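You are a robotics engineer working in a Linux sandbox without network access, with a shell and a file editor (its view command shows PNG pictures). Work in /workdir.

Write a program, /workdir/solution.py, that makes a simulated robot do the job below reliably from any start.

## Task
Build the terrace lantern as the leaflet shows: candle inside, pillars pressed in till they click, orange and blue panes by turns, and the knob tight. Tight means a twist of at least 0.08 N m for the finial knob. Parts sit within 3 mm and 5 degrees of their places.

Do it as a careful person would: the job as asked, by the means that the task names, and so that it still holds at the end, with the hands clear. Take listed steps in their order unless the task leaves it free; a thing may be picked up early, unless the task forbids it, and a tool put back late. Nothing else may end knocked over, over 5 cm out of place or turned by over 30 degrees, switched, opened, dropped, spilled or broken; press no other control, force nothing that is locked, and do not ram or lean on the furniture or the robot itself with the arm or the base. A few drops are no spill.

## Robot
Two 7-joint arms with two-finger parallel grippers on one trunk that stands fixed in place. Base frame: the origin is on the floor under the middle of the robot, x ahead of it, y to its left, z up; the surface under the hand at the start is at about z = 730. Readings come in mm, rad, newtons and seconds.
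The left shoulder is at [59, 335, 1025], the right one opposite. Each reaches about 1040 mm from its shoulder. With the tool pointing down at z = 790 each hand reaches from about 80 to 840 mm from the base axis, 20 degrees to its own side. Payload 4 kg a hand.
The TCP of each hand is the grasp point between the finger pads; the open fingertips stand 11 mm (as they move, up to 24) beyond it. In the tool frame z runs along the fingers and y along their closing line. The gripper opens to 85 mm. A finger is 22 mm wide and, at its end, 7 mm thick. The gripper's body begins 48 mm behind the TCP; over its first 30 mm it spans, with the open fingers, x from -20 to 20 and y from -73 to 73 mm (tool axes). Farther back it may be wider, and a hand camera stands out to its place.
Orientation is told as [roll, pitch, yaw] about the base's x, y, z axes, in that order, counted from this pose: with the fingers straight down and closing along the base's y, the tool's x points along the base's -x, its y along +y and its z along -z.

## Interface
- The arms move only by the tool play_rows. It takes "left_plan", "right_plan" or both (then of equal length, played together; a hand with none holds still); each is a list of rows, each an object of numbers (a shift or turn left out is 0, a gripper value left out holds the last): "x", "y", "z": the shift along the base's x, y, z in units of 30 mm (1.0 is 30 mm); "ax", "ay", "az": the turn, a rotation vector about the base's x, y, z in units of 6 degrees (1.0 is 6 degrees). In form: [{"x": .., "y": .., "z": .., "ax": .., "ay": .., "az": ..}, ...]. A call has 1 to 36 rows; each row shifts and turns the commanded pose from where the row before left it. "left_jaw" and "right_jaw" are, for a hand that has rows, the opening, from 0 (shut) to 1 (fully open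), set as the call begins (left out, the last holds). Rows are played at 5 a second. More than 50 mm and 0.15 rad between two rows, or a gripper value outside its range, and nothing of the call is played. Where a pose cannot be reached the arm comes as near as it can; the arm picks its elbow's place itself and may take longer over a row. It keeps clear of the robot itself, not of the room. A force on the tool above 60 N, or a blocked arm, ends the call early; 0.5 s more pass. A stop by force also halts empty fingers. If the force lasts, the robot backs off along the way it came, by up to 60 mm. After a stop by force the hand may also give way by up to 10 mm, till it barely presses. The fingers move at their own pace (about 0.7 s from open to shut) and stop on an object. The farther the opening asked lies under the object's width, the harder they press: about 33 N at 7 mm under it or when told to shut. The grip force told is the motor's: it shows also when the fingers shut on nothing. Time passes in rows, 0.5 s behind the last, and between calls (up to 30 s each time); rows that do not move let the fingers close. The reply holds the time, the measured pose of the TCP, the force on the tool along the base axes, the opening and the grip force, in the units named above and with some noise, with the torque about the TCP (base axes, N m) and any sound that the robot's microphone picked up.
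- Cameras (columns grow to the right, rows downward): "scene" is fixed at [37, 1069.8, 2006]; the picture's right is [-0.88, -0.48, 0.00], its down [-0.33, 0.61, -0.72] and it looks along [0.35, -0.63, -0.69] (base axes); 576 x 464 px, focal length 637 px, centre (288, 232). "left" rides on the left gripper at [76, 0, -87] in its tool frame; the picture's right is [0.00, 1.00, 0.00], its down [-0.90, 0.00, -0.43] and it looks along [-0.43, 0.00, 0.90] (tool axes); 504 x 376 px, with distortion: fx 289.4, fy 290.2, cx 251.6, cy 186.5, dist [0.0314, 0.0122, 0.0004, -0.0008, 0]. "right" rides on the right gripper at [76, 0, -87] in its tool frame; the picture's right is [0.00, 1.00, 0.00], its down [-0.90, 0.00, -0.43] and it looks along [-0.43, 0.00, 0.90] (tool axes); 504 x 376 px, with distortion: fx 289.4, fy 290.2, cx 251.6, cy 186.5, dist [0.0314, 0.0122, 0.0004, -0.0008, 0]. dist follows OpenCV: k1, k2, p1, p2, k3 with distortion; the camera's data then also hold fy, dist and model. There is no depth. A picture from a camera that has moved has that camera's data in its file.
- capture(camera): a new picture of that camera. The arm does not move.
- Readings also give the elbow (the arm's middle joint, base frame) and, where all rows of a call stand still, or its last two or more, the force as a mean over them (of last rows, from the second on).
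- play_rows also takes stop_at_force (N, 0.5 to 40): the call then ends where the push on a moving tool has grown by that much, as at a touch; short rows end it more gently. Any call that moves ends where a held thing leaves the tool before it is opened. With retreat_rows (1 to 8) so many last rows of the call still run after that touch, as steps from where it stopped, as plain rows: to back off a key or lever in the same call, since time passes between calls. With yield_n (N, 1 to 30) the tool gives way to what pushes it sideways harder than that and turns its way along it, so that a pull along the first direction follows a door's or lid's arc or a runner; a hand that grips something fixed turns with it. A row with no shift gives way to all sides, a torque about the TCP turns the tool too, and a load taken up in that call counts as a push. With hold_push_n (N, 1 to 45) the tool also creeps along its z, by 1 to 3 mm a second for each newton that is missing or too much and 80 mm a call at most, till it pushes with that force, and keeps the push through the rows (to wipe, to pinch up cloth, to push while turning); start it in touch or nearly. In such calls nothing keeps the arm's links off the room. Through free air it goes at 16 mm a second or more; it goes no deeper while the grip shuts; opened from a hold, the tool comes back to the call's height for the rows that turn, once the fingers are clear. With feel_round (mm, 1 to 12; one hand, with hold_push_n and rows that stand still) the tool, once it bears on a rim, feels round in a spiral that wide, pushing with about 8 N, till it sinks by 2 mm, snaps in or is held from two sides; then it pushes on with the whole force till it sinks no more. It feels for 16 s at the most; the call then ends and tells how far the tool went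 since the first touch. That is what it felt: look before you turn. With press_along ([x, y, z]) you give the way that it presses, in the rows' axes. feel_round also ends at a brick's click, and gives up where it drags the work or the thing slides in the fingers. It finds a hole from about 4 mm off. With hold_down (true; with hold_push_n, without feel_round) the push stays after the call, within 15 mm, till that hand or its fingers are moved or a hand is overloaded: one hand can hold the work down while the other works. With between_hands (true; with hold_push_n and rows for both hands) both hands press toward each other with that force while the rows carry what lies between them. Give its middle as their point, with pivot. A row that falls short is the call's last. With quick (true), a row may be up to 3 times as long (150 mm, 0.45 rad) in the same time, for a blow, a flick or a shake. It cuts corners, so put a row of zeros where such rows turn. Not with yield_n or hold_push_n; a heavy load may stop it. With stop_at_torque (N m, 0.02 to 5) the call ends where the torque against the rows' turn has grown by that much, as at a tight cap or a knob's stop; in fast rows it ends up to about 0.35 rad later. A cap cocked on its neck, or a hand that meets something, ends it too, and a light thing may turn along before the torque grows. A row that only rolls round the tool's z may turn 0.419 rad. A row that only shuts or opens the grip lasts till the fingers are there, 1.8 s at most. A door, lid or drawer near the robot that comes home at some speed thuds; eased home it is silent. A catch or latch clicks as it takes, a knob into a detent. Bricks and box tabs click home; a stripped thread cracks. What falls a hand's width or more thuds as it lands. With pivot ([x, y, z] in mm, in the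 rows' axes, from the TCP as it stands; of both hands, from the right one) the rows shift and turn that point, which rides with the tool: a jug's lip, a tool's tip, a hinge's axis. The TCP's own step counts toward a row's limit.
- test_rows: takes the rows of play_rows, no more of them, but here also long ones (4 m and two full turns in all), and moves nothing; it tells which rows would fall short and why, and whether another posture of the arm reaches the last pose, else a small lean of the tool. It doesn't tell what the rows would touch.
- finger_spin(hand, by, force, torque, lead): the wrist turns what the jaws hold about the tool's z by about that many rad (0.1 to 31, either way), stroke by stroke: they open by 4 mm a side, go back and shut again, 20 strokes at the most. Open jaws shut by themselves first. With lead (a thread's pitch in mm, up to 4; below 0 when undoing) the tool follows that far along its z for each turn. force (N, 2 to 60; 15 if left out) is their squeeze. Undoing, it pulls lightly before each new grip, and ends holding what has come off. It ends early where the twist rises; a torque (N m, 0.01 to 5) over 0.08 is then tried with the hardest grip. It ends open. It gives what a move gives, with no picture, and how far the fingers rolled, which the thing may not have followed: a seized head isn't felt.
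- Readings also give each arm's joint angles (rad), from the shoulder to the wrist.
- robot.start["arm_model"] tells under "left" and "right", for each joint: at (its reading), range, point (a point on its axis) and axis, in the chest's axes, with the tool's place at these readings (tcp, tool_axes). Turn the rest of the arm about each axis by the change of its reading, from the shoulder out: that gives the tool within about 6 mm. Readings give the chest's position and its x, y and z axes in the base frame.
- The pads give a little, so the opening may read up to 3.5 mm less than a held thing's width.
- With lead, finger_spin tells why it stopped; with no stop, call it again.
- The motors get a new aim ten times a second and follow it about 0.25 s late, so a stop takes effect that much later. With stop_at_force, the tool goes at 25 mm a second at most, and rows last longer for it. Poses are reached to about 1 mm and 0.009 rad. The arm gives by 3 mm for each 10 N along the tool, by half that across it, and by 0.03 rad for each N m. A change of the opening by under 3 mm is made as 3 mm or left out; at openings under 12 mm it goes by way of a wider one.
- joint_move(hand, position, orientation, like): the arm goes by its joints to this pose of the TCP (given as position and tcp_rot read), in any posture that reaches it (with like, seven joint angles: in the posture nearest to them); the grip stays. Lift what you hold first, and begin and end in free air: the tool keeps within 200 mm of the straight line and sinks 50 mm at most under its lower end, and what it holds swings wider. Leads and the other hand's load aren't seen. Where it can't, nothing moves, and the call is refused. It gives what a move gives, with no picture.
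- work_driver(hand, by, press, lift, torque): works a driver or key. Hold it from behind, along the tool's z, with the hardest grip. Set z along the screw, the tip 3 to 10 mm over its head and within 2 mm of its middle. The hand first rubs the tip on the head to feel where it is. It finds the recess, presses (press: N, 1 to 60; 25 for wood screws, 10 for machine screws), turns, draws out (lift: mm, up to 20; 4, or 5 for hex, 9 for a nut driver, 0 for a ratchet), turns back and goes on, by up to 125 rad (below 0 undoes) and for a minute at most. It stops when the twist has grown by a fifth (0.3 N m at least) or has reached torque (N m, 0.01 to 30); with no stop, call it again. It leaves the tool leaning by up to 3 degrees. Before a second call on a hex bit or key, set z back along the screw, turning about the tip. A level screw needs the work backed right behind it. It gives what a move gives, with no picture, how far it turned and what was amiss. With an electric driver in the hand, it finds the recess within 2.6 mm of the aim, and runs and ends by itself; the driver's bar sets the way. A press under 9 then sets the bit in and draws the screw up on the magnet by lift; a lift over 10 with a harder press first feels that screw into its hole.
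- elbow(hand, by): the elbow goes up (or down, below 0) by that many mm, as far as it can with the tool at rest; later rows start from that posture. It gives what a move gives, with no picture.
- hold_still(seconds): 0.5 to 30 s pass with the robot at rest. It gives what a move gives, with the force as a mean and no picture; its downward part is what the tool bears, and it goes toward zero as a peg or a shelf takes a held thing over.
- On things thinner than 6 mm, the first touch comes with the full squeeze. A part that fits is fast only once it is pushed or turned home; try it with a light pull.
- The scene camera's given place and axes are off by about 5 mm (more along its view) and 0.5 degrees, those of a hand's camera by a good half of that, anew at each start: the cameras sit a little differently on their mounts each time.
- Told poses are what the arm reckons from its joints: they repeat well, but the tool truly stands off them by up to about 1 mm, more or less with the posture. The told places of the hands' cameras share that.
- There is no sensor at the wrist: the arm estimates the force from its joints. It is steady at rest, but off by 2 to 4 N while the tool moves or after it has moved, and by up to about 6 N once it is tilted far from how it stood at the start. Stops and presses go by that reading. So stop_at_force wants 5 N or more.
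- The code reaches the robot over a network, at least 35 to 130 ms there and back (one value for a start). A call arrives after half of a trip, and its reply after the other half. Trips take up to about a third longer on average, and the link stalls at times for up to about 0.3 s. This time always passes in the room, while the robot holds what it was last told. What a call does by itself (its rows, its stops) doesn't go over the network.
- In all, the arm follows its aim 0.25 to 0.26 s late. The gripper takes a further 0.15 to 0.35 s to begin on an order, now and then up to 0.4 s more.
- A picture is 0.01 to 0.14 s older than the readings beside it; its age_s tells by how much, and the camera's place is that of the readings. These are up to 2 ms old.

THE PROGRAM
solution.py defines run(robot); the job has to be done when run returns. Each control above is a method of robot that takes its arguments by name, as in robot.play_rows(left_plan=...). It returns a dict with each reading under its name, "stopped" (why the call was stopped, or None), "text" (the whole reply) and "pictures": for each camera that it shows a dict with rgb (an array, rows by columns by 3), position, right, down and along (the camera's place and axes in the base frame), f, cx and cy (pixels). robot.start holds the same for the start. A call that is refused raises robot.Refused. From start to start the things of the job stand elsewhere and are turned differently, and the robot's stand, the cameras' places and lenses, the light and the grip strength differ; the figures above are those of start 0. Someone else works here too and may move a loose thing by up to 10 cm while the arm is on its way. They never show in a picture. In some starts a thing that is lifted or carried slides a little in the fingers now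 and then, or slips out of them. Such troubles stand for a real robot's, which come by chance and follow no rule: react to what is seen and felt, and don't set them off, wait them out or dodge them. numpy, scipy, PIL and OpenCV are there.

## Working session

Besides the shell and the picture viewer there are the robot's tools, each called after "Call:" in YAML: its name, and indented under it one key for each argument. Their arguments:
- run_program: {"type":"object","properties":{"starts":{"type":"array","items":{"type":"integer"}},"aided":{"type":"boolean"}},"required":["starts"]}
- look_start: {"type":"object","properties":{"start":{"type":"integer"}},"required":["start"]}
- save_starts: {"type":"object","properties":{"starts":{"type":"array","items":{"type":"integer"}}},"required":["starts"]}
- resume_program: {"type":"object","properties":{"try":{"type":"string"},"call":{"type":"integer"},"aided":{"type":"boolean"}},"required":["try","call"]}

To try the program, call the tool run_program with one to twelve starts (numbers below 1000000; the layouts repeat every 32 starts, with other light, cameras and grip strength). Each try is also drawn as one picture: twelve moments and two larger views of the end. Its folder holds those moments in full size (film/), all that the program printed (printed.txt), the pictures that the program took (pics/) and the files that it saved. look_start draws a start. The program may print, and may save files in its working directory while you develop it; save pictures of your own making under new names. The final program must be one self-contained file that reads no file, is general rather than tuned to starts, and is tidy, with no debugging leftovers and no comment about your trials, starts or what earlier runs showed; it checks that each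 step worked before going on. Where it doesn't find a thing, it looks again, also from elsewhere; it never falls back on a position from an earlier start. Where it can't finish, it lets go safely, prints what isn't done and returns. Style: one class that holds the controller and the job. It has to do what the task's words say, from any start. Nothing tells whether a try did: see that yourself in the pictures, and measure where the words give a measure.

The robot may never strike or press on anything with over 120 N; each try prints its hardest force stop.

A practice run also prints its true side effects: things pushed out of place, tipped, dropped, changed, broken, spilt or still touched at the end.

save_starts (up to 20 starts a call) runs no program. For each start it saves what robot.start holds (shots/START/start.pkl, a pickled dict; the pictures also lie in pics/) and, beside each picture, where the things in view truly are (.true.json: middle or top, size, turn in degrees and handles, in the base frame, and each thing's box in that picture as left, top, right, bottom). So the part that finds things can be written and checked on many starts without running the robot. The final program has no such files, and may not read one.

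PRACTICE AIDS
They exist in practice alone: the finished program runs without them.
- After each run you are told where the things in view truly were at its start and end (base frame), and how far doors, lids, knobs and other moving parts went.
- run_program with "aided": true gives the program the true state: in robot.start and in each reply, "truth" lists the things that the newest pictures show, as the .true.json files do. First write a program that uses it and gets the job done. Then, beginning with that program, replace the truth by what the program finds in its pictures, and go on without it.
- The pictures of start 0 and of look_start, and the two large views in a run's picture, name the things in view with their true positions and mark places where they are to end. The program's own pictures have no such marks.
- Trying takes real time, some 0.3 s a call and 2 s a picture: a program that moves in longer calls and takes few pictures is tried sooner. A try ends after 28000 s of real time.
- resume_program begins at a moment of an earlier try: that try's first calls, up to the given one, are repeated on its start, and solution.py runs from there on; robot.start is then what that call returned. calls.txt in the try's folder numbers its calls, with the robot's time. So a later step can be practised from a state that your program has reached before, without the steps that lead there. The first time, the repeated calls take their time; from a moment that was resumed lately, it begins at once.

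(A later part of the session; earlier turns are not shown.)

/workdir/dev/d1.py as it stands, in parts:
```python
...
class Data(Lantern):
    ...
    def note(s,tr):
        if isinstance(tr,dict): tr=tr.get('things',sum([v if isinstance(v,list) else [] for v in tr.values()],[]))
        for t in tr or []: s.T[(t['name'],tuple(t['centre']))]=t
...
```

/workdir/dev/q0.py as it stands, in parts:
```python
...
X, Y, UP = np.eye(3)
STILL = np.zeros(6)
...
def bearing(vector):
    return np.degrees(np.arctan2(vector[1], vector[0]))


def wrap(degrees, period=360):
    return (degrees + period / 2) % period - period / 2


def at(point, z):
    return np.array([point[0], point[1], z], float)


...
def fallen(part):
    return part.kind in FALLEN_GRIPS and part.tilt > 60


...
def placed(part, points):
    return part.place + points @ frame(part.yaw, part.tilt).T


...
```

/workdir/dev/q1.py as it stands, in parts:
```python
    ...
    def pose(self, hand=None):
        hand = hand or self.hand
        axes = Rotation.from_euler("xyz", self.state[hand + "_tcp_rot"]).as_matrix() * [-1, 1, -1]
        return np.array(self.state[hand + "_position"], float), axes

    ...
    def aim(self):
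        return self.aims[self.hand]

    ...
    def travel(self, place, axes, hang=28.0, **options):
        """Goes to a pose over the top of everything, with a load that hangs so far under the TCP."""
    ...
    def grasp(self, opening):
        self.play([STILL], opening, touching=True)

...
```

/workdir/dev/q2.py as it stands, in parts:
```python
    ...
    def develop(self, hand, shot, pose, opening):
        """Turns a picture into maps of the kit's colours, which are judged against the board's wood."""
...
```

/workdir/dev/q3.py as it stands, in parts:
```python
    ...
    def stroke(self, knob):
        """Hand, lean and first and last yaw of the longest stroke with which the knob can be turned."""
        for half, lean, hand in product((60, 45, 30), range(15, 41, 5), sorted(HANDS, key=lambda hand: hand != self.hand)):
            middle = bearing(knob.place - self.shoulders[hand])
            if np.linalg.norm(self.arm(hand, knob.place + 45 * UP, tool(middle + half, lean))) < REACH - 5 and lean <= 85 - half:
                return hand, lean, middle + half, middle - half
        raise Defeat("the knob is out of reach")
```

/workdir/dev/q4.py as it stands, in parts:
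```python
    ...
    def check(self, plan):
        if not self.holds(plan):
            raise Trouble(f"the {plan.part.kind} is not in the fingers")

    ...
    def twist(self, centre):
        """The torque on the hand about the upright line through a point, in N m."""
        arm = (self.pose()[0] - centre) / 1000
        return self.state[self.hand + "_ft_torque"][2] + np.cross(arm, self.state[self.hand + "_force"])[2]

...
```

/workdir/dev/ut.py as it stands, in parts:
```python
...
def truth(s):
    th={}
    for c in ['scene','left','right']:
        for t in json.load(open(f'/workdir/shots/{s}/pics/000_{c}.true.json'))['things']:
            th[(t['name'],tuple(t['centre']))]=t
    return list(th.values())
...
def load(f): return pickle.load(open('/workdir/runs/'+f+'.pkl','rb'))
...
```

```bash
cd /workdir/dev && cat q4.py
```

```text
    # ------------------------------------------------------------------ finding

    def overlook(self, point, distance=420):
        self.face(at(point, BOARD), CAMERA + distance * GAZE)
        return self.see()

    def find_base(self):
        for point in ((640, 60), (640, 260), (640, -140), (760, 60)):
            view = self.overlook(point)
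            for base in self.search("base", [view]):
                if np.median(self.spot_sockets(view, base, 3)[1]) > 0.25:
                    return altered(base, yaw=wrap(base.yaw, 60))
        raise Defeat("the base is not to be seen")

    def measure(self, base):
        """Looks at the base from two heights with the hand rolled both ways, to true the camera up."""
        views = []
        for distance, rolls in ((230, (100, -200)), (135, (200, -100))):
            if views:
                self.move((at(base.place, RIM) - distance * self.aim[1][:, 2], self.aim[1]))
            else:
                self.face(at(base.place, RIM), distance * UP)
                self.postures[self.hand] = self.state[self.hand + "_joint angles"]
            views.append(self.see())
            for degrees in rolls:
                self.roll(degrees)
                views.append(self.see())
        self.bases[self.hand] = self.calibrate(base, views)

    def lookouts(self, hand):
        """Points of the board at which a hand may look: its own half first."""
        base, side = self.bases[hand].place, 1 if hand == "left" else -1
        return [base + [x, side * y, 0] for x, y in ((-115, 190), (-115, -20), (20, 110), (-150, 90), (20, 280))]

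    def glances(self, kind, near=None):
        """Views of the board from one place after another, till none is left."""
        points = [(self.hand, near - 60 * X), (self.hand, near + 60 * X)] if near is not None else []
        hands = sorted(HANDS, key=lambda hand: hand != self.hand)
        points += [(hand, point) for share in (slice(0, 2), slice(2, 5)) for hand in hands for point in self.lookouts(hand)[share]]
        for hand, point in points:
            with suppress(Stuck):
                self.use(hand)
                yield self.overlook(point)
        raise Defeat(f"the {kind} is not to be seen")

    def survey(self):
        """Finds the base, trues both cameras up on it, and finds all the parts."""
        base, views = self.find_base(), []
        for hand in HANDS:
            self.use(hand)
            self.measure(base)
            views += [self.overlook(point) for point in self.lookouts(hand)[:1 + (hand == "right")]]
        self.fixed.append(self.bases["left"])
        for kind, rack in RACKS.items():
            glances = self.glances(kind)
            while not (racks := self.search(kind, views)[:3]):
                views.append(next(glances))
            contents = [self.unpack(found, views) for found in racks]
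            best = np.argmax([min(part.score for part in parts) for parts in contents])
            self.fixed.append(altered(racks[best], pieces=rack.wood))
            self.loose += contents[best]
        for kind in ("roof", "cup", "candle", "cowl", "knob"):
            found = self.spot(kind, views)
            self.loose.append(found[0] if found and found[0].score > 0.72 and not fallen(found[0]) else self.seek(kind))

    def spot(self, kind, views):
        return self.search(kind, [self.without(view, kind) for view in views])

    def seek(self, kind, near=None):
        """Looks for a kind of part all over the board, and makes sure of a find from close by."""
        for view in self.glances(kind, near):
            guesses = self.spot(kind, [view])
            while guesses:
                first = guesses[0]
                with suppress(Stuck):
                    views = [self.without(seen, kind) for seen in (view, self.overlook(first.place - 60 * X, 270))]
                    part = self.settle([guess for guess in guesses if apart(guess.place, first.place) < 25], views)
                    if part.score > 0.72:
                        return part
                guesses = [guess for guess in guesses[:6] if apart(guess.place, first.place) >= 25]

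    def settle(self, guesses, views):
        """The best fit for a part that may have come to rest anyhow; it is taken to lie on the board if that fits as well."""
        plain = max((self.fit(guess, views) for guess in guesses), key=lambda part: part.score)
        ends = [plain] + [reverse(plain)] * int(plain.tilt > 60)
        fits = [self.fit(end, views) for end in ends]
        for end in ends:
            free = self.fit(altered(end, slack=np.maximum(end.slack, [0, 0, 20, 0, 15 * bool(end.tilt)])), views, (20, 12, 8, 5, 3, 2.5))
            fits.append(altered(free, slack=end.slack, score=free.score - 0.06))
        part = max(fits, key=lambda fit: fit.score)
        if part.kind == "candle" and fallen(part):
            wicks = [placed(part, np.array([(0, y, z * end) for y in (-1, 0, 1) for z in (27, 28, 29)])) for end in (1, -1)]
            top, foot = (np.ptp(self.sample(views[-1].maps["light"], self.project(self.projection(views[-1]), wick))) for wick in wicks)
            return part if top > foot else reverse(part)
        return part

    # ------------------------------------------------------------------ handling

    def holds(self, plan):
        return abs(self.gap - plan.grip.width) < min(3, plan.grip.width / 2)

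    def inspect(self, plan):
        """Looks at the plan's part from just above its grip. Returns it as it is seen there, or None."""
        part, yaw = plan.part, plan.part.yaw + plan.side
        place, axes = self.hold(plan, part, yaw, plan.lean)
        back = axes @ (CAMERA - plan.held) @ heading(yaw) if plan.grip.shown else 0.9 * (plan.lean - 25)
        self.use(plan.hand)
        self.travel(place + 50 * UP - max(back, 0) * heading(yaw), axes, opening=plan.grip.opening)
        guesses = [altered(part, pieces=plan.grip.shown or part.pieces)]
        if part.slack[4]:
            guesses += [model(part.kind, at(part.place, height), 180, tilt) for height, tilt in KIT[part.kind][3]]
        views = [self.see()]
        seen = self.ranked(self.fit(guess, views, (8, 5, 3, 2.5)) for guess in guesses)
        return altered(seen[0], pieces=part.pieces, failed=part.failed) if seen else None

    def sight(self, plan, near=None):
        """Brings the knowledge of the plan's part up to date. True if it lies as the plan has it."""
        part, seen = plan.part, self.inspect(plan)
        self.loose = others(self.loose, part)
        self.loose.append(seen or self.seek(part.kind, part.place if near is None else near))
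        if not seen:
            return False
        plan.part, plan.lean = seen, plan.lean + (part.tilt - seen.tilt) * heading(plan.side)[0]
        return apart(seen.place, part.place) < 8 and abs(wrap(seen.yaw - part.yaw)) < 15 and abs(seen.tilt - part.tilt) < 12

    def centre(self, place, axes, offset):
        """Trims the hand's place till the point at `offset` from it stands over where it would at that pose."""
        for _ in range(3):
            now, facing = self.pose()
            error = at(place + offset - now - facing @ axes.T @ offset, 0)
            if np.linalg.norm(error) < 0.35:
                return
            self.play([np.r_[0.7 * error, 0, 0, 0], STILL])

    def take(self, plan):
        """Comes down over a part and shuts the fingers on it."""
        part, grip = plan.part, plan.grip
        (place, axes), point = self.hold(plan, part, part.yaw + plan.side, plan.lean), placed(part, grip.height * UP)
        self.move((place + (corners(part)[:, 2].max() - point[2] + 22) * UP, axes), stride=25)
        self.centre(place, axes, np.zeros(3))
        self.lower(place[2] + grip.feel, force=8, stride=5)
        if grip.feel:
            self.lower(place[2] - grip.feel, stride=2)
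        if self.pose()[0][2] > place[2] + 4:
            raise Trouble(f"something is in the way to the {part.kind}")
        self.grasp(max(grip.width - 12, 0))
        now, facing = self.pose()
        plan.held = (point - now) @ facing * [1, 0, 1]
        self.check(plan)

    def check(self, plan):
        if not self.holds(plan):
            raise Trouble(f"the {plan.part.kind} is not in the fingers")

    def lift(self, plan):
        self.rise(self.aim[0][2] + 25, stride=6)
        self.rise(self.ceiling(plan.hang), stride=22)
        self.check(plan)

    def aim_at(self, plan):
        """Carries the part towards its goal, and returns the goal as this hand finds it."""
        goal, (yaw, lean) = plan.goal, plan.last
        rolled = lean < -25
        yaw, lean = (yaw + 180, -lean) if rolled else (yaw, lean)
        place = goal.place + self.bases[self.hand].place - self.bases["left"].place
        over = at(place - 35 * heading(yaw), max(self.ceiling(plan.hang), place[2]))
        if goal.rim and goal.kind in ("cowl", "knob"):
            self.travel(over - 0.9 * max(lean - 25, 0) * heading(yaw), tool(yaw, lean), plan.hang, stride=30)
            place = at(self.confirm(self.fixed[-1], self.see()).place, place[2])
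        if rolled:
            self.travel(over, tool(yaw, lean), plan.hang, stride=30)
            self.flip()
        return altered(goal, place=place)

    def confirm(self, part, view):
        """A fitted part as a view shows it. If it has left its seat, it counts as loose again with all that came after it."""
        seen = self.fit(part, [view])
        if seen.score < 0.6:
            while any(part is other for other in self.fixed):
                self.loose.append(altered(self.fixed.pop(), rim=0.0))
            raise Trouble(f"the {part.kind} does not show on the lantern")
        return seen

    def hand_over(self, plan):
        """Holds the part out upright, has the other hand take it, and draws back."""
        onward = plan.onward
        self.move(self.hold(plan, self.aim_at(plan), *plan.last))
        self.check(plan)
        self.hand = onward.hand
        try:
            onward.part = self.inspect(onward) or onward.part
            self.take(onward)
        except Trouble:
            self.grasp(onward.grip.opening)
            self.rise(self.aim[0][2] + 50, stride=15)
            self.park()
            raise
        finally:
            self.hand = plan.hand
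        self.grasp(plan.grip.width + 16)
        self.go(self.aim[0] - 130 * self.aim[1][:, 2], stride=20)
        self.unflip()
        self.use(onward.hand)

    def put(self, plan):
        """Sets the held part down at its goal, and lets go of it once it is in its seat."""
        goal = self.aim_at(plan)
        place, axes = self.hold(plan, goal, *plan.last)
        foot = goal.place - np.vstack(goal.pieces)[:, 2].max() * (not goal.tilt) * UP - place
        over = place + (goal.rim + 26) * UP
        if goal.rim and "pane" in goal.kind:
            aside = over - 7 * heading(goal.yaw) * np.sign(heading(goal.yaw)[0])
            self.travel(aside + 76 * UP, axes, plan.hang, stride=30)
            self.move((aside, axes), (over, axes), stride=20)
        else:
            self.travel(over, axes, plan.hang, stride=30)
        self.check(plan)
        self.clicked = False
        if not self.lower(over[2] - 19, force=8, stride=5):
            self.centre(place, axes, foot)
        bottom = place[2] + (plan.grip.drop if goal.rim else 0)
        self.lower(bottom - 5, stride=3)
        seated = not goal.rim or self.seat(plan, bottom)
        if goal.kind == "pillar":
            self.press(bottom)
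        elif not seated:
            raise Trouble(f"the {goal.kind} does not go into its seat")
        self.check(plan)
        self.release(plan)

    def seat(self, plan, bottom):
        """True if a part that has been lowered till it bears is in its seat, or can be felt into it."""
        margin = (plan.goal.rim - plan.grip.drop) / 2
        if self.pose()[0][2] > bottom + margin and not plan.grip.drop:
            bottom += self.slide(plan)
        if self.pose()[0][2] < bottom + margin:
            return True
        return self.probe(plan, bottom) if "pane" in plan.goal.kind else self.feel(plan, bottom)

    def slide(self, plan):
        """Sees how far the held part has slid down in the fingers, and takes that into its plan."""
        place, axes = self.pose()
        part = altered(plan.goal, place=place + axes @ plan.held - plan.grip.height * UP, slack=np.array([0.6, 0.6, 12, 0, 0]),
                       pieces=plan.grip.shown or plan.goal.pieces)
        slide = np.clip((part.place - self.fit(part, [self.see()], (22, 12, 6, 3, 2.5)).place)[2], 0, 25)
        plan.held = plan.held - slide * UP @ axes
        return slide

    def feel(self, plan, bottom):
        """Slides a round part about on the rim of its seat till it sinks in. True if it is in."""
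        start = self.pose()[0][2]
        self.play([STILL] * 2, hold_push_n=8, feel_round=4, press_along=[0, 0, -1])
        caught = "held from two sides" in self.state["text"]
        self.lower(bottom - 5, stride=3)
        return caught or self.pose()[0][2] < max(start - 0.6 * plan.goal.rim, bottom + plan.goal.rim / 2)

    def probe(self, plan, bottom):
        """Tries a pane lightly at one spot after another round its slot. True once it sinks in."""
        start, axes = self.pose()[0], frame(plan.goal.yaw, 0)
        circle = rings((0.8, -1.5), sides=6)
        for across, along in ((0, 0), (0, 1.5), (0, -1.5), (1.2, 0.8), (-1.2, -0.8), (1.2, -0.8), (-1.2, 0.8), (0, 3), (0, -3),
                              (1.2, 2.4), (-1.2, -2.4), (1.2, -2.4), (-1.2, 2.4)):
            spot = start + axes @ [across, along, 0]
            path = np.vstack([self.aim[0], at(self.aim[0], start[2] + 2.5), [spot + 2.5 * UP] * 2, [spot - 1.5 * UP] * 2, spot + circle])
            self.play([np.r_[step, 0, 0, 0] for step in np.diff(path, axis=0)], touching=True)
            self.lower(bottom - 5, stride=3)
            if self.pose()[0][2] < start[2] - 0.6 * (plan.goal.rim - plan.grip.drop):
                return True
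        return False

    def press(self, height):
        """Presses a held pillar down till it clicks."""
        for force in (16, 24, 32):
            if not self.clicked:
                self.lower(height - 18, force, stride=2)
        if not self.clicked:
            raise Trouble("the pillar does not click")

    def release(self, plan):
        self.grasp(min(plan.grip.opening, plan.grip.width + 14))
        self.rise(self.aim[0][2] + 30, stride=15)
        if plan.last[1] < -25:
            self.rise(self.ceiling(40))
            self.flip()

    def recover(self, plan):
        """Draws back after a mishap, and sets the part down where it was taken from if it is still held."""
        if not self.holds(plan):
            self.grasp(plan.grip.opening)
        with suppress(Trouble):
            self.rise(self.ceiling(plan.hang), stride=15)
            self.unflip()
            if self.holds(plan):
                place, axes = self.hold(plan, plan.part, plan.part.yaw + plan.side, plan.lean)
                self.travel(place + 45 * UP, axes, plan.hang, stride=30)
                self.lower(BOARD, stride=3)
                self.grasp(plan.grip.opening)
        if self.holds(plan):
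            raise Defeat(f"the {plan.part.kind} can be neither fitted nor put back")

    def carry(self, plan):
        """Carries a plan out, unless its part turns out to lie otherwise."""
        if not self.sight(plan):
            return
        leg = plan
        try:
            self.take(plan)
            self.lift(plan)
            if plan.onward:
                self.hand_over(plan)
                leg = plan.onward
            self.put(leg)
        except Trouble:
            plan.part.failed += ((plan.hand, plan.part.yaw + plan.side),)
            where = self.pose()[0]
            self.recover(leg)
            self.sight(plan, where)
            raise
        self.loose = others(self.loose, plan.part)
        (self.fixed if leg.goal.rim else self.loose).append(leg.goal)

    # ------------------------------------------------------------------ the job

    def twist(self, centre):
        """The torque on the hand about the upright line through a point, in N m."""
        arm = (self.pose()[0] - centre) / 1000
        return self.state[self.hand + "_ft_torque"][2] + np.cross(arm, self.state[self.hand + "_force"])[2]

    def tighten(self):
        """Screws the knob down, stroke by stroke, till it bears a twist."""
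        cowl, knob = self.fixed[-2:]
        hand, lean, first, last = self.stroke(knob)
        axes, held = tool(first, lean), [-2, 0, self.fingertip(24) - 9]
        self.use(hand)
        self.travel(knob.place - axes @ held + 40 * UP, axes, opening=60)
        view = self.see()
        centre = at(self.confirm(cowl, view).place, knob.place[2])
        self.confirm(knob, view)
        place = centre - axes @ held
        self.move((place + 30 * UP, axes), opening=38)
        if self.lower(place[2], force=8):
            raise Trouble("the knob does not stand on its stud")
        stops = 0
        for _ in range(int(3300 / (first - last))):
            self.grasp(12)
            self.go(self.aim[0] - 2 * UP, touching=True)
            stopped = not self.swing(centre, last - first, 8, touching=True, stop_at_torque=0.35)
            if stopped:
                self.swing(centre, -4, 2, touching=True)
            angle, twist = wrap(first - bearing(self.pose()[1][:, 1]) - 90), self.twist(centre)
            self.grasp(38)
            stops = stops + 1 if self.bears(twist - self.twist(centre)) else 0
            if stops == 2:
                return
            if angle > 20:
                self.swing(centre, angle, 20, quick=True)
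            self.move((place, axes))
        raise Defeat("the knob does not get tight")

    def bears(self, twist):
        return twist > 0.15

    def goals(self):
        """The parts as they are to stand, in the leaflet's order, and the farther ones of a kind first."""
        base = self.bases["left"]
        goals = [seated(kind, base.place) for kind in ("cup", "candle")]
        goals += [seated("pillar", socket) for socket in sorted(self.sockets(base), key=lambda socket: -socket[0])]
        for kind, angles in (("orange pane", (0, 120, 240)), ("blue pane", (60, 300, 180))):
            goals += [seated(kind, base.place + APOTHEM * heading(base.yaw + angle), base.yaw + angle) for angle in angles]
        return goals + [seated(kind, base.place, base.yaw) for kind in ("roof", "cowl", "knob")]

    def missing(self, goals):
        return [goal for goal in goals if not any(goal is part for part in self.fixed)]

    def build(self, goals):
        """Works through the goals, and chooses anew after each mishap."""
        mishaps = 0
        for _ in range(60):
            try:
                if not self.missing(goals):
                    return self.tighten()
                self.carry(self.next_move(self.missing(goals)))
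            except Trouble:
                mishaps += 1
                if mishaps == 10:
                    raise
        raise Defeat("the parts do not stay in their places")

    def leave(self):
        """Sets down what the hand may still hold, and takes it clear."""
        with suppress(Trouble, self.robot.Refused):
            if self.gap > 1.5 and self.state[self.hand + "_grip_force"] > 8:
                self.lower(BOARD, stride=3)
        with suppress(Trouble, self.robot.Refused):
            self.grasp(min(self.gap + 14, 85))
            self.rise(self.ceiling(40))
            self.unflip()
            self.park()

    def run(self):
        goals = []
        try:
            for self.hand in reversed(HANDS):
                self.flip()
                if self.hand == "right":
                    self.park()
            self.survey()
            goals = self.goals()
            self.build(goals)
        except (Trouble, Defeat, self.robot.Refused) as reason:
            left = [goal.kind for goal in self.missing(goals)] + ["tightening the knob"] if goals else ["everything"]
            print(f"Not done: {', '.join(left)} ({reason}).")
        self.leave()


def run(robot):
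    Lantern(robot).run()
```

```bash
cd /workdir/dev && cat log.py mkd.sh h2.py
```

```text
import pickle, time
class Dev(Lantern):
    shots=[]; INHAND=False
    def say(s,*a): print('%.0f'%s.state['time'],*a,file=open('log.txt','a'),flush=True)
    def q(s): return 'q'+','.join('%.1f'%a for a in np.array(s.state[s.hand+'_joint angles'])[[2,4,5,6]])
    def unwind(s,a,h):
        s.say('  UNWIND',s.q()); super().unwind(a,h); s.say('  ->',s.q(),s.gap)
    def flip(s):
        q=s.q(); super().flip(); s.say('  flip',q,s.q())
    def see(s):
        r=s.robot.capture(camera=s.hand); s.truth=r.get('truth'); shot=r['pictures'][s.hand]
        s.shots.append(dict(shot=dict(shot),hand=s.hand,pose=s.pose(),gap=s.gap,mount=s.mounts[s.hand].copy(),time=s.state['time']))
        return s.develop(s.hand,shot,s.pose(),s.gap)
    def play(s,steps,opening=None,touching=False,**k):
        ok=super().play(steps,opening,touching,**k); t=s.state['text']
        ex=[x[:110] for x in t.split('\n') if ('heard' in x and 'snap' not in x) or 'out of reach' in x or 'went since' in x or ('stopped' in x and 'stop_at_force' not in k and 'stop_at_torque' not in k)]
        if 'stop_at_force' in k and s.state['stopped'] and 'force on the tool changed' not in t: ex.append(str(s.state['stopped'])[:110])
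        if ex: s.say('    !',s.hand[0],s.pose()[0],ex)
        return ok
    def measure(s,b):
        super().measure(b); b=s.bases[s.hand]; s.say('base',s.hand,b.place.round(1),'%.2f'%b.yaw,s.mounts[s.hand][:3].round(1))
    def survey(s):
        super().survey(); s.say('found',' '.join('%s(%.0f,%.0f,y%.0f,t%.0f,s%.2f)'%(p.kind[:4],*p.place[:2],p.yaw,p.tilt,p.score) for p in s.loose[12:]),''.join(p.kind[0] for p in s.loose[:12]),'%.2f'%min(p.score for p in s.loose[:12]))
    def seek(s,kind,near=None):
        s.say('  SEEK',kind,near); r=super().seek(kind,near); s.say('  FOUND',r[0].place.round(0),'y%.0f t%.0f s%.2f'%(r[0].yaw,r[0].tilt,r[0].score)); return r
    def inspect(s,p):
        old=p.part; ok=super().inspect(p); s.note=['#%d d%s s%.2f'%(len(s.shots)-1,(p.part.place-old.place)[:2].round(1),p.part.score)]; 
        if not ok: s.say('  MOVED',old.kind,s.note)
        return ok
    def take(s,p):
        h=p.held.copy(); 
        s.note.append(s.q())
        try: super().take(p)
        finally: s.note.append('held%s gap%.1f/%.0fN'%((p.held-h)[[0,2]].round(1),s.gap,s.state[s.hand+'_grip_force']))
    def aim_at(s,p):
        r=super().aim_at(p); s.mid=r; s.cur=p
        if p.goal.kind in('cowl','knob') and p.goal.rim: s.note.append('under%s'%(r-s.bases[s.hand].place)[:2].round(1))
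        return r
    def off(s):
        p=s.cur; now,R=s.pose(); return (now+R@p.held-placed(altered(p.goal,place=s.mid),p.grip.height*UP)).round(1)
    def centre(s,place,axes,offset):
        super().centre(place,axes,offset)
        if s.INHAND and np.any(offset):
            s.see(); T=s.truth.get('things',[]) if isinstance(s.truth,dict) else s.truth or []
            w=s.mid+s.off(); T=[t for t in T if np.linalg.norm(t['centre']-w)<30 and s.cur.goal.kind.split()[-1] in t['name'].split()[-1]]
            s.note.append('true%s'%[((t['centre']-w).round(1).tolist(),t['tilt']) for t in T])
    def feel(s,p,b):
        s.note.append('RIM%s'%s.off()); r=super().feel(p,b); s.note.append('felt:%s'%r); return r
    def press(s,h):
        s.note.append('in%s%s'%(s.off(),'c'*s.clicked)); super().press(h)
    def release(s,p):
        s.note.append('end%s %s'%(s.off(),s.q())); super().release(p)
    def carry(s,p):
        tag='%s%s%s %s%.0f/%.0f>%.0f/%.0f'%('' if p.goal.rim else '~',p.part.kind[:4],'E'*bool(p.grip.drop),p.hand[0],wrap(p.part.yaw+p.side),p.lean,wrap(p.last[0]),p.last[1]); s.note=[]
        try: ok=super().carry(p)
        except Trouble as e: s.say('TROUBLE',tag,*s.note,e); raise
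        if ok: s.say(tag,*s.note)
        return ok
    def swing(s,c,deg,stride,**k):
        r=super().swing(c,deg,stride,**k)
        if 'stop_at_torque' in k: s.say('  stroke',r,'yaw %.0f'%wrap(bearing(s.pose()[1][:,1])+90),'z%.1f'%s.pose()[0][2],s.state[s.hand+'_force'],s.state[s.hand+'_ft_torque'],s.gap,s.q())
        return r
    def run(s):
        t0=time.process_time()
        try: super().run()
        finally: s.say('END cpu %.0f'%(time.process_time()-t0)); pickle.dump(s.shots,open('shots.pkl','wb'))
def run(robot):
    Dev(robot).run()
#!/bin/bash
cd /workdir/dev; cat q0.py q1.py q2.py q3.py q4.py log.py > ../solution.py; [ -n "$1" ] && sed -i 's/INHAND=False/INHAND=True/' ../solution.py; python -m py_compile ../solution.py
from off import *
def sh(s,r='018'): return pickle.load(open(f'/workdir/runs/{r}_start{s}/shots.pkl','rb'))
def vw(L,S,i):
    d=S[i]
    for j in range(i):
        if S[j]['hand']==d['hand'] and j<16: L.develop(S[j]['hand'],S[j]['shot'],S[j]['pose'],S[j]['gap']) if j in(0,7,14) else 0
    L.mounts[d['hand']]=d['mount']; v=L.develop(d['hand'],d['shot'],d['pose'],d['gap'])
    s=d['shot']; v.rgb=cv2.undistort(s['rgb'],v.lens,np.array(s['dist'],float)); v.pose=d['pose']; v.gap=d['gap']; return v
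def show(L,v,parts,k=3,box=None,m=None):
    im=v.rgb.copy() if m is None else (np.dstack([v.maps[m]*(0.4+0.6*v.free)]*3)*255).astype(np.uint8)
    im=cv2.resize(im,None,fx=k,fy=k,interpolation=cv2.INTER_CUBIC); M=L.projection(v); allp=[]
    for p,c in zip(parts,[(0,255,0),(255,0,255),(0,255,255),(255,255,0)]*9):
        P,_=L.outline(M,[placed(p,x) for x in p.pieces],4); uv=(L.project(M,P)+0.5)*k; allp.append(uv)
        for u in uv: cv2.circle(im,(int(u[0]),int(u[1])),1,c,-1)
    c=np.vstack(allp).mean(0).astype(int); w,h=box or (150,220)
    im=cv2.copyMakeBorder(im,h,h,w,w,0); return im[c[1]:c[1]+2*h,c[0]:c[0]+2*w]
if __name__=='__main__':
    ims=[]
    for s,i,pl in((1,36,(589,242)),(109,40,(639,292)),(101,43,(589,292))):
        L=lantern(); v=vw(L,sh(s),i); g=model('orange pane',pl,90); 
        best=max((L.fit(model('orange pane',(pl[0],pl[1]+dy),90),[v],(8,5,3,2.5)) for dy in(-38,0,38)),key=lambda p:p.score-0.01*abs((p.place-v.pose[0])[1])); print(best.place,best.yaw,best.score)
        g=model('orange pane',(pl[0],best.place[1]),90)
        ims+=[show(L,v,[g,best],box=(110,220)),show(L,v,[g,best],m='orange',box=(110,220))]
    save('a.png',np.hstack(ims))
```

```bash
cd /workdir/dev && cat > log.py <<'EOF'

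import pickle, time
class Dev(Lantern):
    shots=[]; INHAND=False; DROP={}; FEEL=(); note=[]
    def say(s,*a): print('%.0f'%s.state['time'],*a,file=open('log.txt','a'),flush=True)
    def q(s): return 'q'+','.join('%.1f'%a for a in np.array(s.state[s.hand+'_joint angles'])[[2,4,5,6]])
    def unwind(s,a,h):
        s.say('  UNWIND',s.q()); super().unwind(a,h); s.say('  ->',s.q(),s.gap)
    def flip(s):
        q=s.q(); super().flip(); s.note.append('flip')
    def see(s):
        r=s.robot.capture(camera=s.hand); s.truth=r.get('truth'); shot=r['pictures'][s.hand]
        s.shots.append(dict(shot=dict(shot),hand=s.hand,pose=s.pose(),gap=s.gap,mount=s.mounts[s.hand].copy(),time=s.state['time'],truth=s.truth))
        return s.develop(s.hand,shot,s.pose(),s.gap)
    def things(s): return s.truth.get('things',[]) if isinstance(s.truth,dict) else s.truth or []
    def play(s,steps,opening=None,touching=False,**k):
        try: return super().play(steps,opening,touching,**k)
        finally:
            t=s.state['text']
            ex=[x[:110] for x in t.split('\n') if ('heard' in x and 'snap' not in x) or 'out of reach' in x or ('stopped' in x and 'stop_at_force' not in k and 'stop_at_torque' not in k)]
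            if 'stop_at_force' in k and s.state['stopped'] and 'force on the tool changed' not in t: ex.append(str(s.state['stopped'])[:110])
            if 'feel_round' in k: ex=[x[:400] for x in t.split('\n') if not x.startswith(('left_','right_','chest','time'))]
            if ex: s.say('    !',s.hand[0],s.pose()[0],ex)
    def measure(s,b):
        super().measure(b); b=s.bases[s.hand]; s.say('base',s.hand,b.place.round(1),'%.2f'%b.yaw,s.mounts[s.hand][:3].round(1))
    def survey(s):
        super().survey(); s.say('found',' '.join('%s(%.0f,%.0f,y%.0f,t%.0f,s%.2f)'%(p.kind[:4],*p.place[:2],p.yaw,p.tilt,p.score) for p in s.loose[12:]),''.join(p.kind[0] for p in s.loose[:12]),'%.2f'%min(p.score for p in s.loose[:12]))
    def seek(s,kind,near=None):
        s.say('  SEEK',kind,near,'#%d'%len(s.shots)); r=super().seek(kind,near); s.say('  FOUND',r.place.round(0),'y%.0f t%.0f s%.2f'%(r.yaw,r.tilt,r.score)); return r
    def inspect(s,p):
        old=p.part; r=super().inspect(p)
        s.note.append('#%d d%s s%.2f'%(len(s.shots)-1,(r.place-old.place)[:2].round(1),r.score) if r else '#%d UNSEEN'%(len(s.shots)-1))
        return r
    def take(s,p):
        h=p.held.copy(); s.note.append(s.q())
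        try: super().take(p)
        finally: s.note.append('held%s gap%.1f/%.0fN'%((p.held-h)[[0,2]].round(1),s.gap,s.state[s.hand+'_grip_force']))
    def lift(s,p):
        super().lift(p)
        n=s.DROP.get(p.part.kind)
        if n and not fallen(p.part):
            s.DROP.pop(p.part.kind); b=s.bases['left'].place
            s.travel(at(b+[n[0],n[1],0],n[2]),s.aim[1],p.hang); s.grasp(p.grip.opening); s.play([STILL]*4); s.check(p)
    def aim_at(s,p):
        r=super().aim_at(p); s.mid=r; s.cur=p
        if p.goal.kind in('cowl','knob') and p.goal.rim: s.note.append('#%d under%s'%(len(s.shots)-1,(r.place-s.bases[s.hand].place)[:2].round(1)))
        return r
    def off(s):
        p=s.cur; now,R=s.pose(); return (now+R@p.held-placed(s.mid,p.grip.height*UP)).round(1)
    def inhand(s):
        s.see(); w=s.mid.place+s.off(); T=[t for t in s.things() if np.linalg.norm(t['centre']-w)<30 and s.cur.goal.kind.split()[-1] in t['name'].split()[-1]]
        s.note.append('true%s'%[((t['centre']-w).round(1).tolist(),t['tilt']) for t in T])
    def centre(s,place,axes,offset):
        super().centre(place,axes,offset)
        if s.INHAND and np.any(offset): s.inhand()
    def seat(s,p,b):
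        s.note.append('at%s'%s.off())
        if p.goal.kind in s.FEEL: s.feel(p,b)
        return super().seat(p,b)
    def slide(s,p):
        r=super().slide(p); s.note.append('#%d SLIDE%.1f'%(len(s.shots)-1,r)); return r
    def feel(s,p,b):
        s.note.append('RIM%s'%s.off()); r=super().feel(p,b); s.note.append('felt:%s'%r); return r
    def probe(s,p,b):
        s.note.append('RIM%s'%s.off()); t=s.state['time']; r=super().probe(p,b); s.note.append('probed:%s %.0fs'%(r,s.state['time']-t)); return r
    def lower(s,h,force=5.0,stride=4.0):
        r=super().lower(h,force,stride)
        if force>10: s.note.append('F%d:%.0f%s'%(force,s.state[s.hand+'_force'][2],'c'*s.clicked))
        return r
    def press(s,h):
        s.note.append('c'*s.clicked); super().press(h)
    def release(s,p):
        s.note.append('end%s %s'%(s.off(),s.q())); super().release(p)
    def hand_over(s,p):
        o=p.onward; s.note.append('HANDOVER %s%.0f/%.0f>%.0f/%.0f'%(o.hand[0],wrap(o.part.yaw+o.side),o.lean,wrap(o.last[0]),o.last[1])); super().hand_over(p)
    def recover(s,p):
        s.note.append('RECOVER gap%.1f at%s'%(s.gap,s.pose()[0].round(0))); super().recover(p)
    def carry(s,p):
        tag='%s%s%s %s%.0f/%.0f>%.0f/%.0f'%('' if p.goal.rim else '~',p.part.kind[:4],'E'*bool(p.grip.drop),p.hand[0],wrap(p.part.yaw+p.side),p.lean,wrap(p.last[0]),p.last[1]); s.note=[]
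        try: super().carry(p)
        except (Trouble,Defeat) as e: s.say('TROUBLE',tag,*s.note,e); raise
        s.say(tag,*s.note)
    def swing(s,c,deg,stride,**k):
        r=super().swing(c,deg,stride,**k)
        if k.get('touching'): s.last='%s %s yaw %.0f z%.1f Fz%.0f T%.2f gap%.1f'%(s.last if deg==-4 else '','' if r else 'STOP',wrap(bearing(s.pose()[1][:,1])+90),s.pose()[0][2],s.state[s.hand+'_force'][2],s.twist(c),s.gap)
        return r
    def bears(s,t):
        x=''
        if s.INHAND: s.see(); x=[(k['centre'].round(1).tolist() if hasattr(k['centre'],'round') else k['centre'],k.get('yaw',k.get('turn'))) for k in s.things() if 'knob' in k['name']]
        s.say('  stroke',s.last,'dT%.2f'%t,x); return super().bears(t)
    def tighten(s):
        s.say('TIGHTEN',s.stroke(s.fixed[-1]),'#%d'%len(s.shots))
        try: super().tighten()
        except (Trouble,Defeat) as e: s.say('TROUBLE',e); raise
    def run(s):
        t0=time.process_time()
        try: super().run()
        finally: s.say('END cpu %.0f'%(time.process_time()-t0)); pickle.dump(s.shots,open('shots.pkl','wb'))
def run(robot):
    Dev(robot).run()
EOF
./mkd.sh 1 && python - <<'EOF'
import json,glob
f=glob.glob('/workdir/shots/*/pics/*.true.json')[0]; d=json.load(open(f)); print(str(d)[:600])
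EOF
```

```text
{'time_s': 0.0, 'things': [{'name': 'candle cup', 'centre': [583.0, 113.0, 756.0], 'size': [40.0, 40.0, 22.0], 'yaw': 152.0, 'tilt': 0, 'foot_top_z': [745.0, 767.0], 'box': [162, 234, 185, 257]}, {'name': 'candle', 'centre': [670.0, 446.0, 770.0], 'size': [30.0, 30.0, 50.0], 'yaw': -91.0, 'tilt': 0, 'foot_top_z': [745.0, 795.0], 'box': [105, 143, 122, 167]}, {'name': 'orange glass pane', 'centre': [589.0, 430.0, 797.0], 'size': [46.0, 3.0, 104.0], 'yaw': 0.0, 'tilt': 0, 'foot_top_z': [745.0, 849.0], 'box': [72, 136, 90, 179]}, {'name': 'blue glass pane', 'centre': [589.0, 354.0, 797.0], 'size'
```

Call:
run_program:
  starts: [1,101,109,100]
  aided: true

```text
start 1: the program ran to its end; ended at 813 s after 536 calls; force stops 0; side effects: none; picture: runs/020_start1/film.png
truly, at the start (base frame, mm): candle cup middle [699.0, 190.0, 756.0], turned -90.0 degrees; candle middle [699.0, 265.0, 770.0], turned -90.0 degrees; orange glass pane middle [589.0, 280.0, 797.0], turned 0.0 degrees; blue glass pane middle [589.0, 204.0, 797.0], turned 0.0 degrees; orange glass pane middle [589.0, 242.0, 797.0], turned 0.0 degrees; blue glass pane middle [589.0, 166.0, 797.0], turned 0.0 degrees; orange glass pane middle [589.0, 128.0, 797.0], turned 0.0 degrees; blue glass pane middle [589.0, 90.0, 797.0], turned 0.0 degrees; lantern roof middle [734.0, -225.0, 786.0], turned -90.0 degrees; copper cowl middle [521.0, -99.0, 749.0], turned 0.0 degrees; lantern pillar middle [564.0, -145.0, 799.0], turned -90.0 degrees; lantern pillar middle [564.0, -205.0, 799.0], turned -90.0 degrees; lantern pillar middle [564.0, -265.0, 799.0], turned -90.0 degrees; lantern pillar middle [624.0, -145.0, 799.0], turned -90.0 degrees; lantern pillar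 middle [624.0, -205.0, 799.0], turned -90.0 degrees; lantern pillar middle [624.0, -265.0, 799.0], turned -90.0 degrees
truly, at the end (base frame, mm): candle cup middle [694.0, -11.0, 760.0], turned -76.0 degrees; candle middle [694.0, -11.0, 778.0], turned -107.0 degrees; orange glass pane middle [667.0, -53.0, 801.0], turned -32.0 degrees; blue glass pane middle [718.0, -54.0, 801.0], turned 28.0 degrees; orange glass pane middle [744.0, -13.0, 801.0], turned -92.0 degrees; blue glass pane middle [720.0, 33.0, 801.0], turned -32.0 degrees; lantern roof middle [694.0, -10.0, 888.0], turned -93.0 degrees; copper cowl middle [694.0, -11.0, 916.0], turned 12.0 degrees; lantern pillar middle [745.0, 17.0, 804.0], turned -76.0 degrees; lantern pillar middle [692.0, -68.0, 804.0], turned -76.0 degrees; lantern pillar middle [643.0, -38.0, 804.0], turned -77.0 degrees; lantern pillar middle [696.0, 48.0, 804.0], turned -91.0 degrees; lantern pillar middle [743.0, -41.0, 804.0], turned -76.0 degrees; finial knob middle [694.0, -10.0, 936.0], turned 145.0 degrees

start 101: the program ran to its end; ended at 924 s after 620 calls; force stops 0; side effects: none; picture: runs/020_start101/film.png
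truly, at the start (base frame, mm): candle cup middle [509.0, 269.0, 750.0], turned -168.0 degrees; candle middle [699.0, 315.0, 770.0], turned -90.0 degrees; orange glass pane middle [589.0, 330.0, 797.0], turned 0.0 degrees; blue glass pane middle [589.0, 254.0, 797.0], turned 0.0 degrees; orange glass pane middle [589.0, 292.0, 797.0], turned 0.0 degrees; blue glass pane middle [589.0, 216.0, 797.0], turned 0.0 degrees; orange glass pane middle [589.0, 178.0, 797.0], turned 0.0 degrees; blue glass pane middle [589.0, 140.0, 797.0], turned 0.0 degrees; lantern roof middle [750.0, -206.0, 786.0], turned -71.0 degrees; copper cowl middle [510.0, 123.0, 745.0], turned 143.0 degrees; lantern pillar middle [564.0, -95.0, 799.0], turned -90.0 degrees; lantern pillar middle [564.0, -155.0, 799.0], turned -90.0 degrees; lantern pillar middle [564.0, -215.0, 799.0], turned -90.0 degrees; lantern pillar middle [624.0, -95.0, 799.0], turned -90.0 degrees; lantern pillar middle [624.0, -155.0, 799.0], turned -90.0 degrees; lantern pillar middle [624.0, -215.0, 799.0], turned -90.0 degrees
truly, at the end (base frame, mm): blue glass pane middle [644.0, 40.0, 801.0], turned -92.0 degrees; orange glass pane middle [668.0, -3.0, 801.0], turned -32.0 degrees; lantern roof middle [694.0, 40.0, 888.0], turned -33.0 degrees; copper cowl middle [694.0, 39.0, 916.0], turned -170.0 degrees; lantern pillar middle [692.0, -18.0, 804.0], turned -76.0 degrees; lantern pillar middle [643.0, 12.0, 804.0], turned -92.0 degrees; lantern pillar middle [645.0, 70.0, 804.0], turned -76.0 degrees; finial knob middle [694.0, 40.0, 936.0], turned 125.0 degrees

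start 109: the program ran to its end; ended at 1034 s after 709 calls; force stops 0; side effects: none; picture: runs/020_start109/film.png
truly, at the start (base frame, mm): candle cup middle [559.0, 332.0, 751.0], turned 10.0 degrees; candle middle [749.0, 315.0, 770.0], turned -90.0 degrees; orange glass pane middle [639.0, 330.0, 797.0], turned 0.0 degrees; blue glass pane middle [639.0, 254.0, 797.0], turned 0.0 degrees; orange glass pane middle [639.0, 292.0, 797.0], turned 0.0 degrees; blue glass pane middle [639.0, 216.0, 797.0], turned 0.0 degrees; orange glass pane middle [639.0, 178.0, 797.0], turned 0.0 degrees; blue glass pane middle [639.0, 140.0, 797.0], turned 0.0 degrees; lantern roof middle [778.0, -214.0, 786.0], turned -157.0 degrees; copper cowl middle [749.0, 165.0, 749.0], turned -90.0 degrees; lantern pillar middle [614.0, -95.0, 799.0], turned -90.0 degrees; lantern pillar middle [614.0, -155.0, 799.0], turned -90.0 degrees; lantern pillar middle [614.0, -215.0, 799.0], turned -90.0 degrees; lantern pillar middle [674.0, -95.0, 799.0], turned -90.0 degrees; lantern pillar middle [674.0, -155.0, 799.0], turned -90.0 degrees; lantern pillar middle [674.0, -215.0, 799.0], turned -90.0 degrees
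truly, at the end (base frame, mm): orange glass pane middle [720.0, 84.0, 801.0], turned 28.0 degrees; blue glass pane middle [694.0, 42.0, 801.0], turned -92.0 degrees; blue glass pane middle [770.0, 82.0, 801.0], turned -32.0 degrees; lantern roof middle [744.0, 40.0, 888.0], turned -153.0 degrees; copper cowl middle [744.0, 40.0, 916.0], turned -94.0 degrees; lantern pillar middle [746.0, 98.0, 804.0], turned -92.0 degrees; lantern pillar middle [694.0, 70.0, 804.0], turned -77.0 degrees; finial knob middle [744.0, 40.0, 936.0], turned 20.0 degrees
Not done: tightening the knob (the knob does not get tight).

start 100: the program ran to its end; ended at 796 s after 546 calls; force stops 0; side effects: none; picture: runs/020_start100/film.png
truly, at the start (base frame, mm): candle cup middle [520.0, 31.0, 756.0], turned 83.0 degrees; candle middle [699.0, 215.0, 770.0], turned -90.0 degrees; orange glass pane middle [589.0, 230.0, 797.0], turned 0.0 degrees; blue glass pane middle [589.0, 154.0, 797.0], turned 0.0 degrees; orange glass pane middle [589.0, 192.0, 797.0], turned 0.0 degrees; blue glass pane middle [589.0, 116.0, 797.0], turned 0.0 degrees; orange glass pane middle [589.0, 78.0, 797.0], turned 0.0 degrees; blue glass pane middle [589.0, 40.0, 797.0], turned 0.0 degrees; lantern roof middle [734.0, -275.0, 786.0], turned -90.0 degrees; copper cowl middle [510.0, -161.0, 745.0], turned 51.0 degrees; lantern pillar middle [564.0, -195.0, 799.0], turned -90.0 degrees; lantern pillar middle [564.0, -255.0, 799.0], turned -90.0 degrees; lantern pillar middle [564.0, -315.0, 799.0], turned -90.0 degrees; lantern pillar middle [624.0, -195.0, 799.0], turned -90.0 degrees; lantern pillar middle [624.0, -255.0, 799.0], turned -90.0 degrees; lantern pillar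 middle [624.0, -315.0, 799.0], turned -90.0 degrees
truly, at the end (base frame, mm): candle cup middle [694.0, -61.0, 760.0], turned 85.0 degrees; candle middle [694.0, -60.0, 778.0], turned -105.0 degrees; orange glass pane middle [744.0, -60.0, 801.0], turned 90.0 degrees; orange glass pane middle [669.0, -104.0, 801.0], turned -30.0 degrees; blue glass pane middle [720.0, -17.0, 801.0], turned -30.0 degrees; lantern roof middle [695.0, -60.0, 888.0], turned -90.0 degrees; copper cowl middle [695.0, -60.0, 916.0], turned 75.0 degrees; lantern pillar middle [694.0, -119.0, 804.0], turned -90.0 degrees; lantern pillar middle [644.0, -90.0, 804.0], turned -90.0 degrees; lantern pillar middle [744.0, -31.0, 804.0], turned -75.0 degrees; lantern pillar middle [744.0, -89.0, 804.0], turned -90.0 degrees; lantern pillar middle [694.0, -3.0, 804.0], turned -60.0 degrees; finial knob middle [695.0, -60.0, 942.0], turned -111.0 degrees
Not done: roof, cowl, knob, tightening the knob (the roof is not in the fingers).
```

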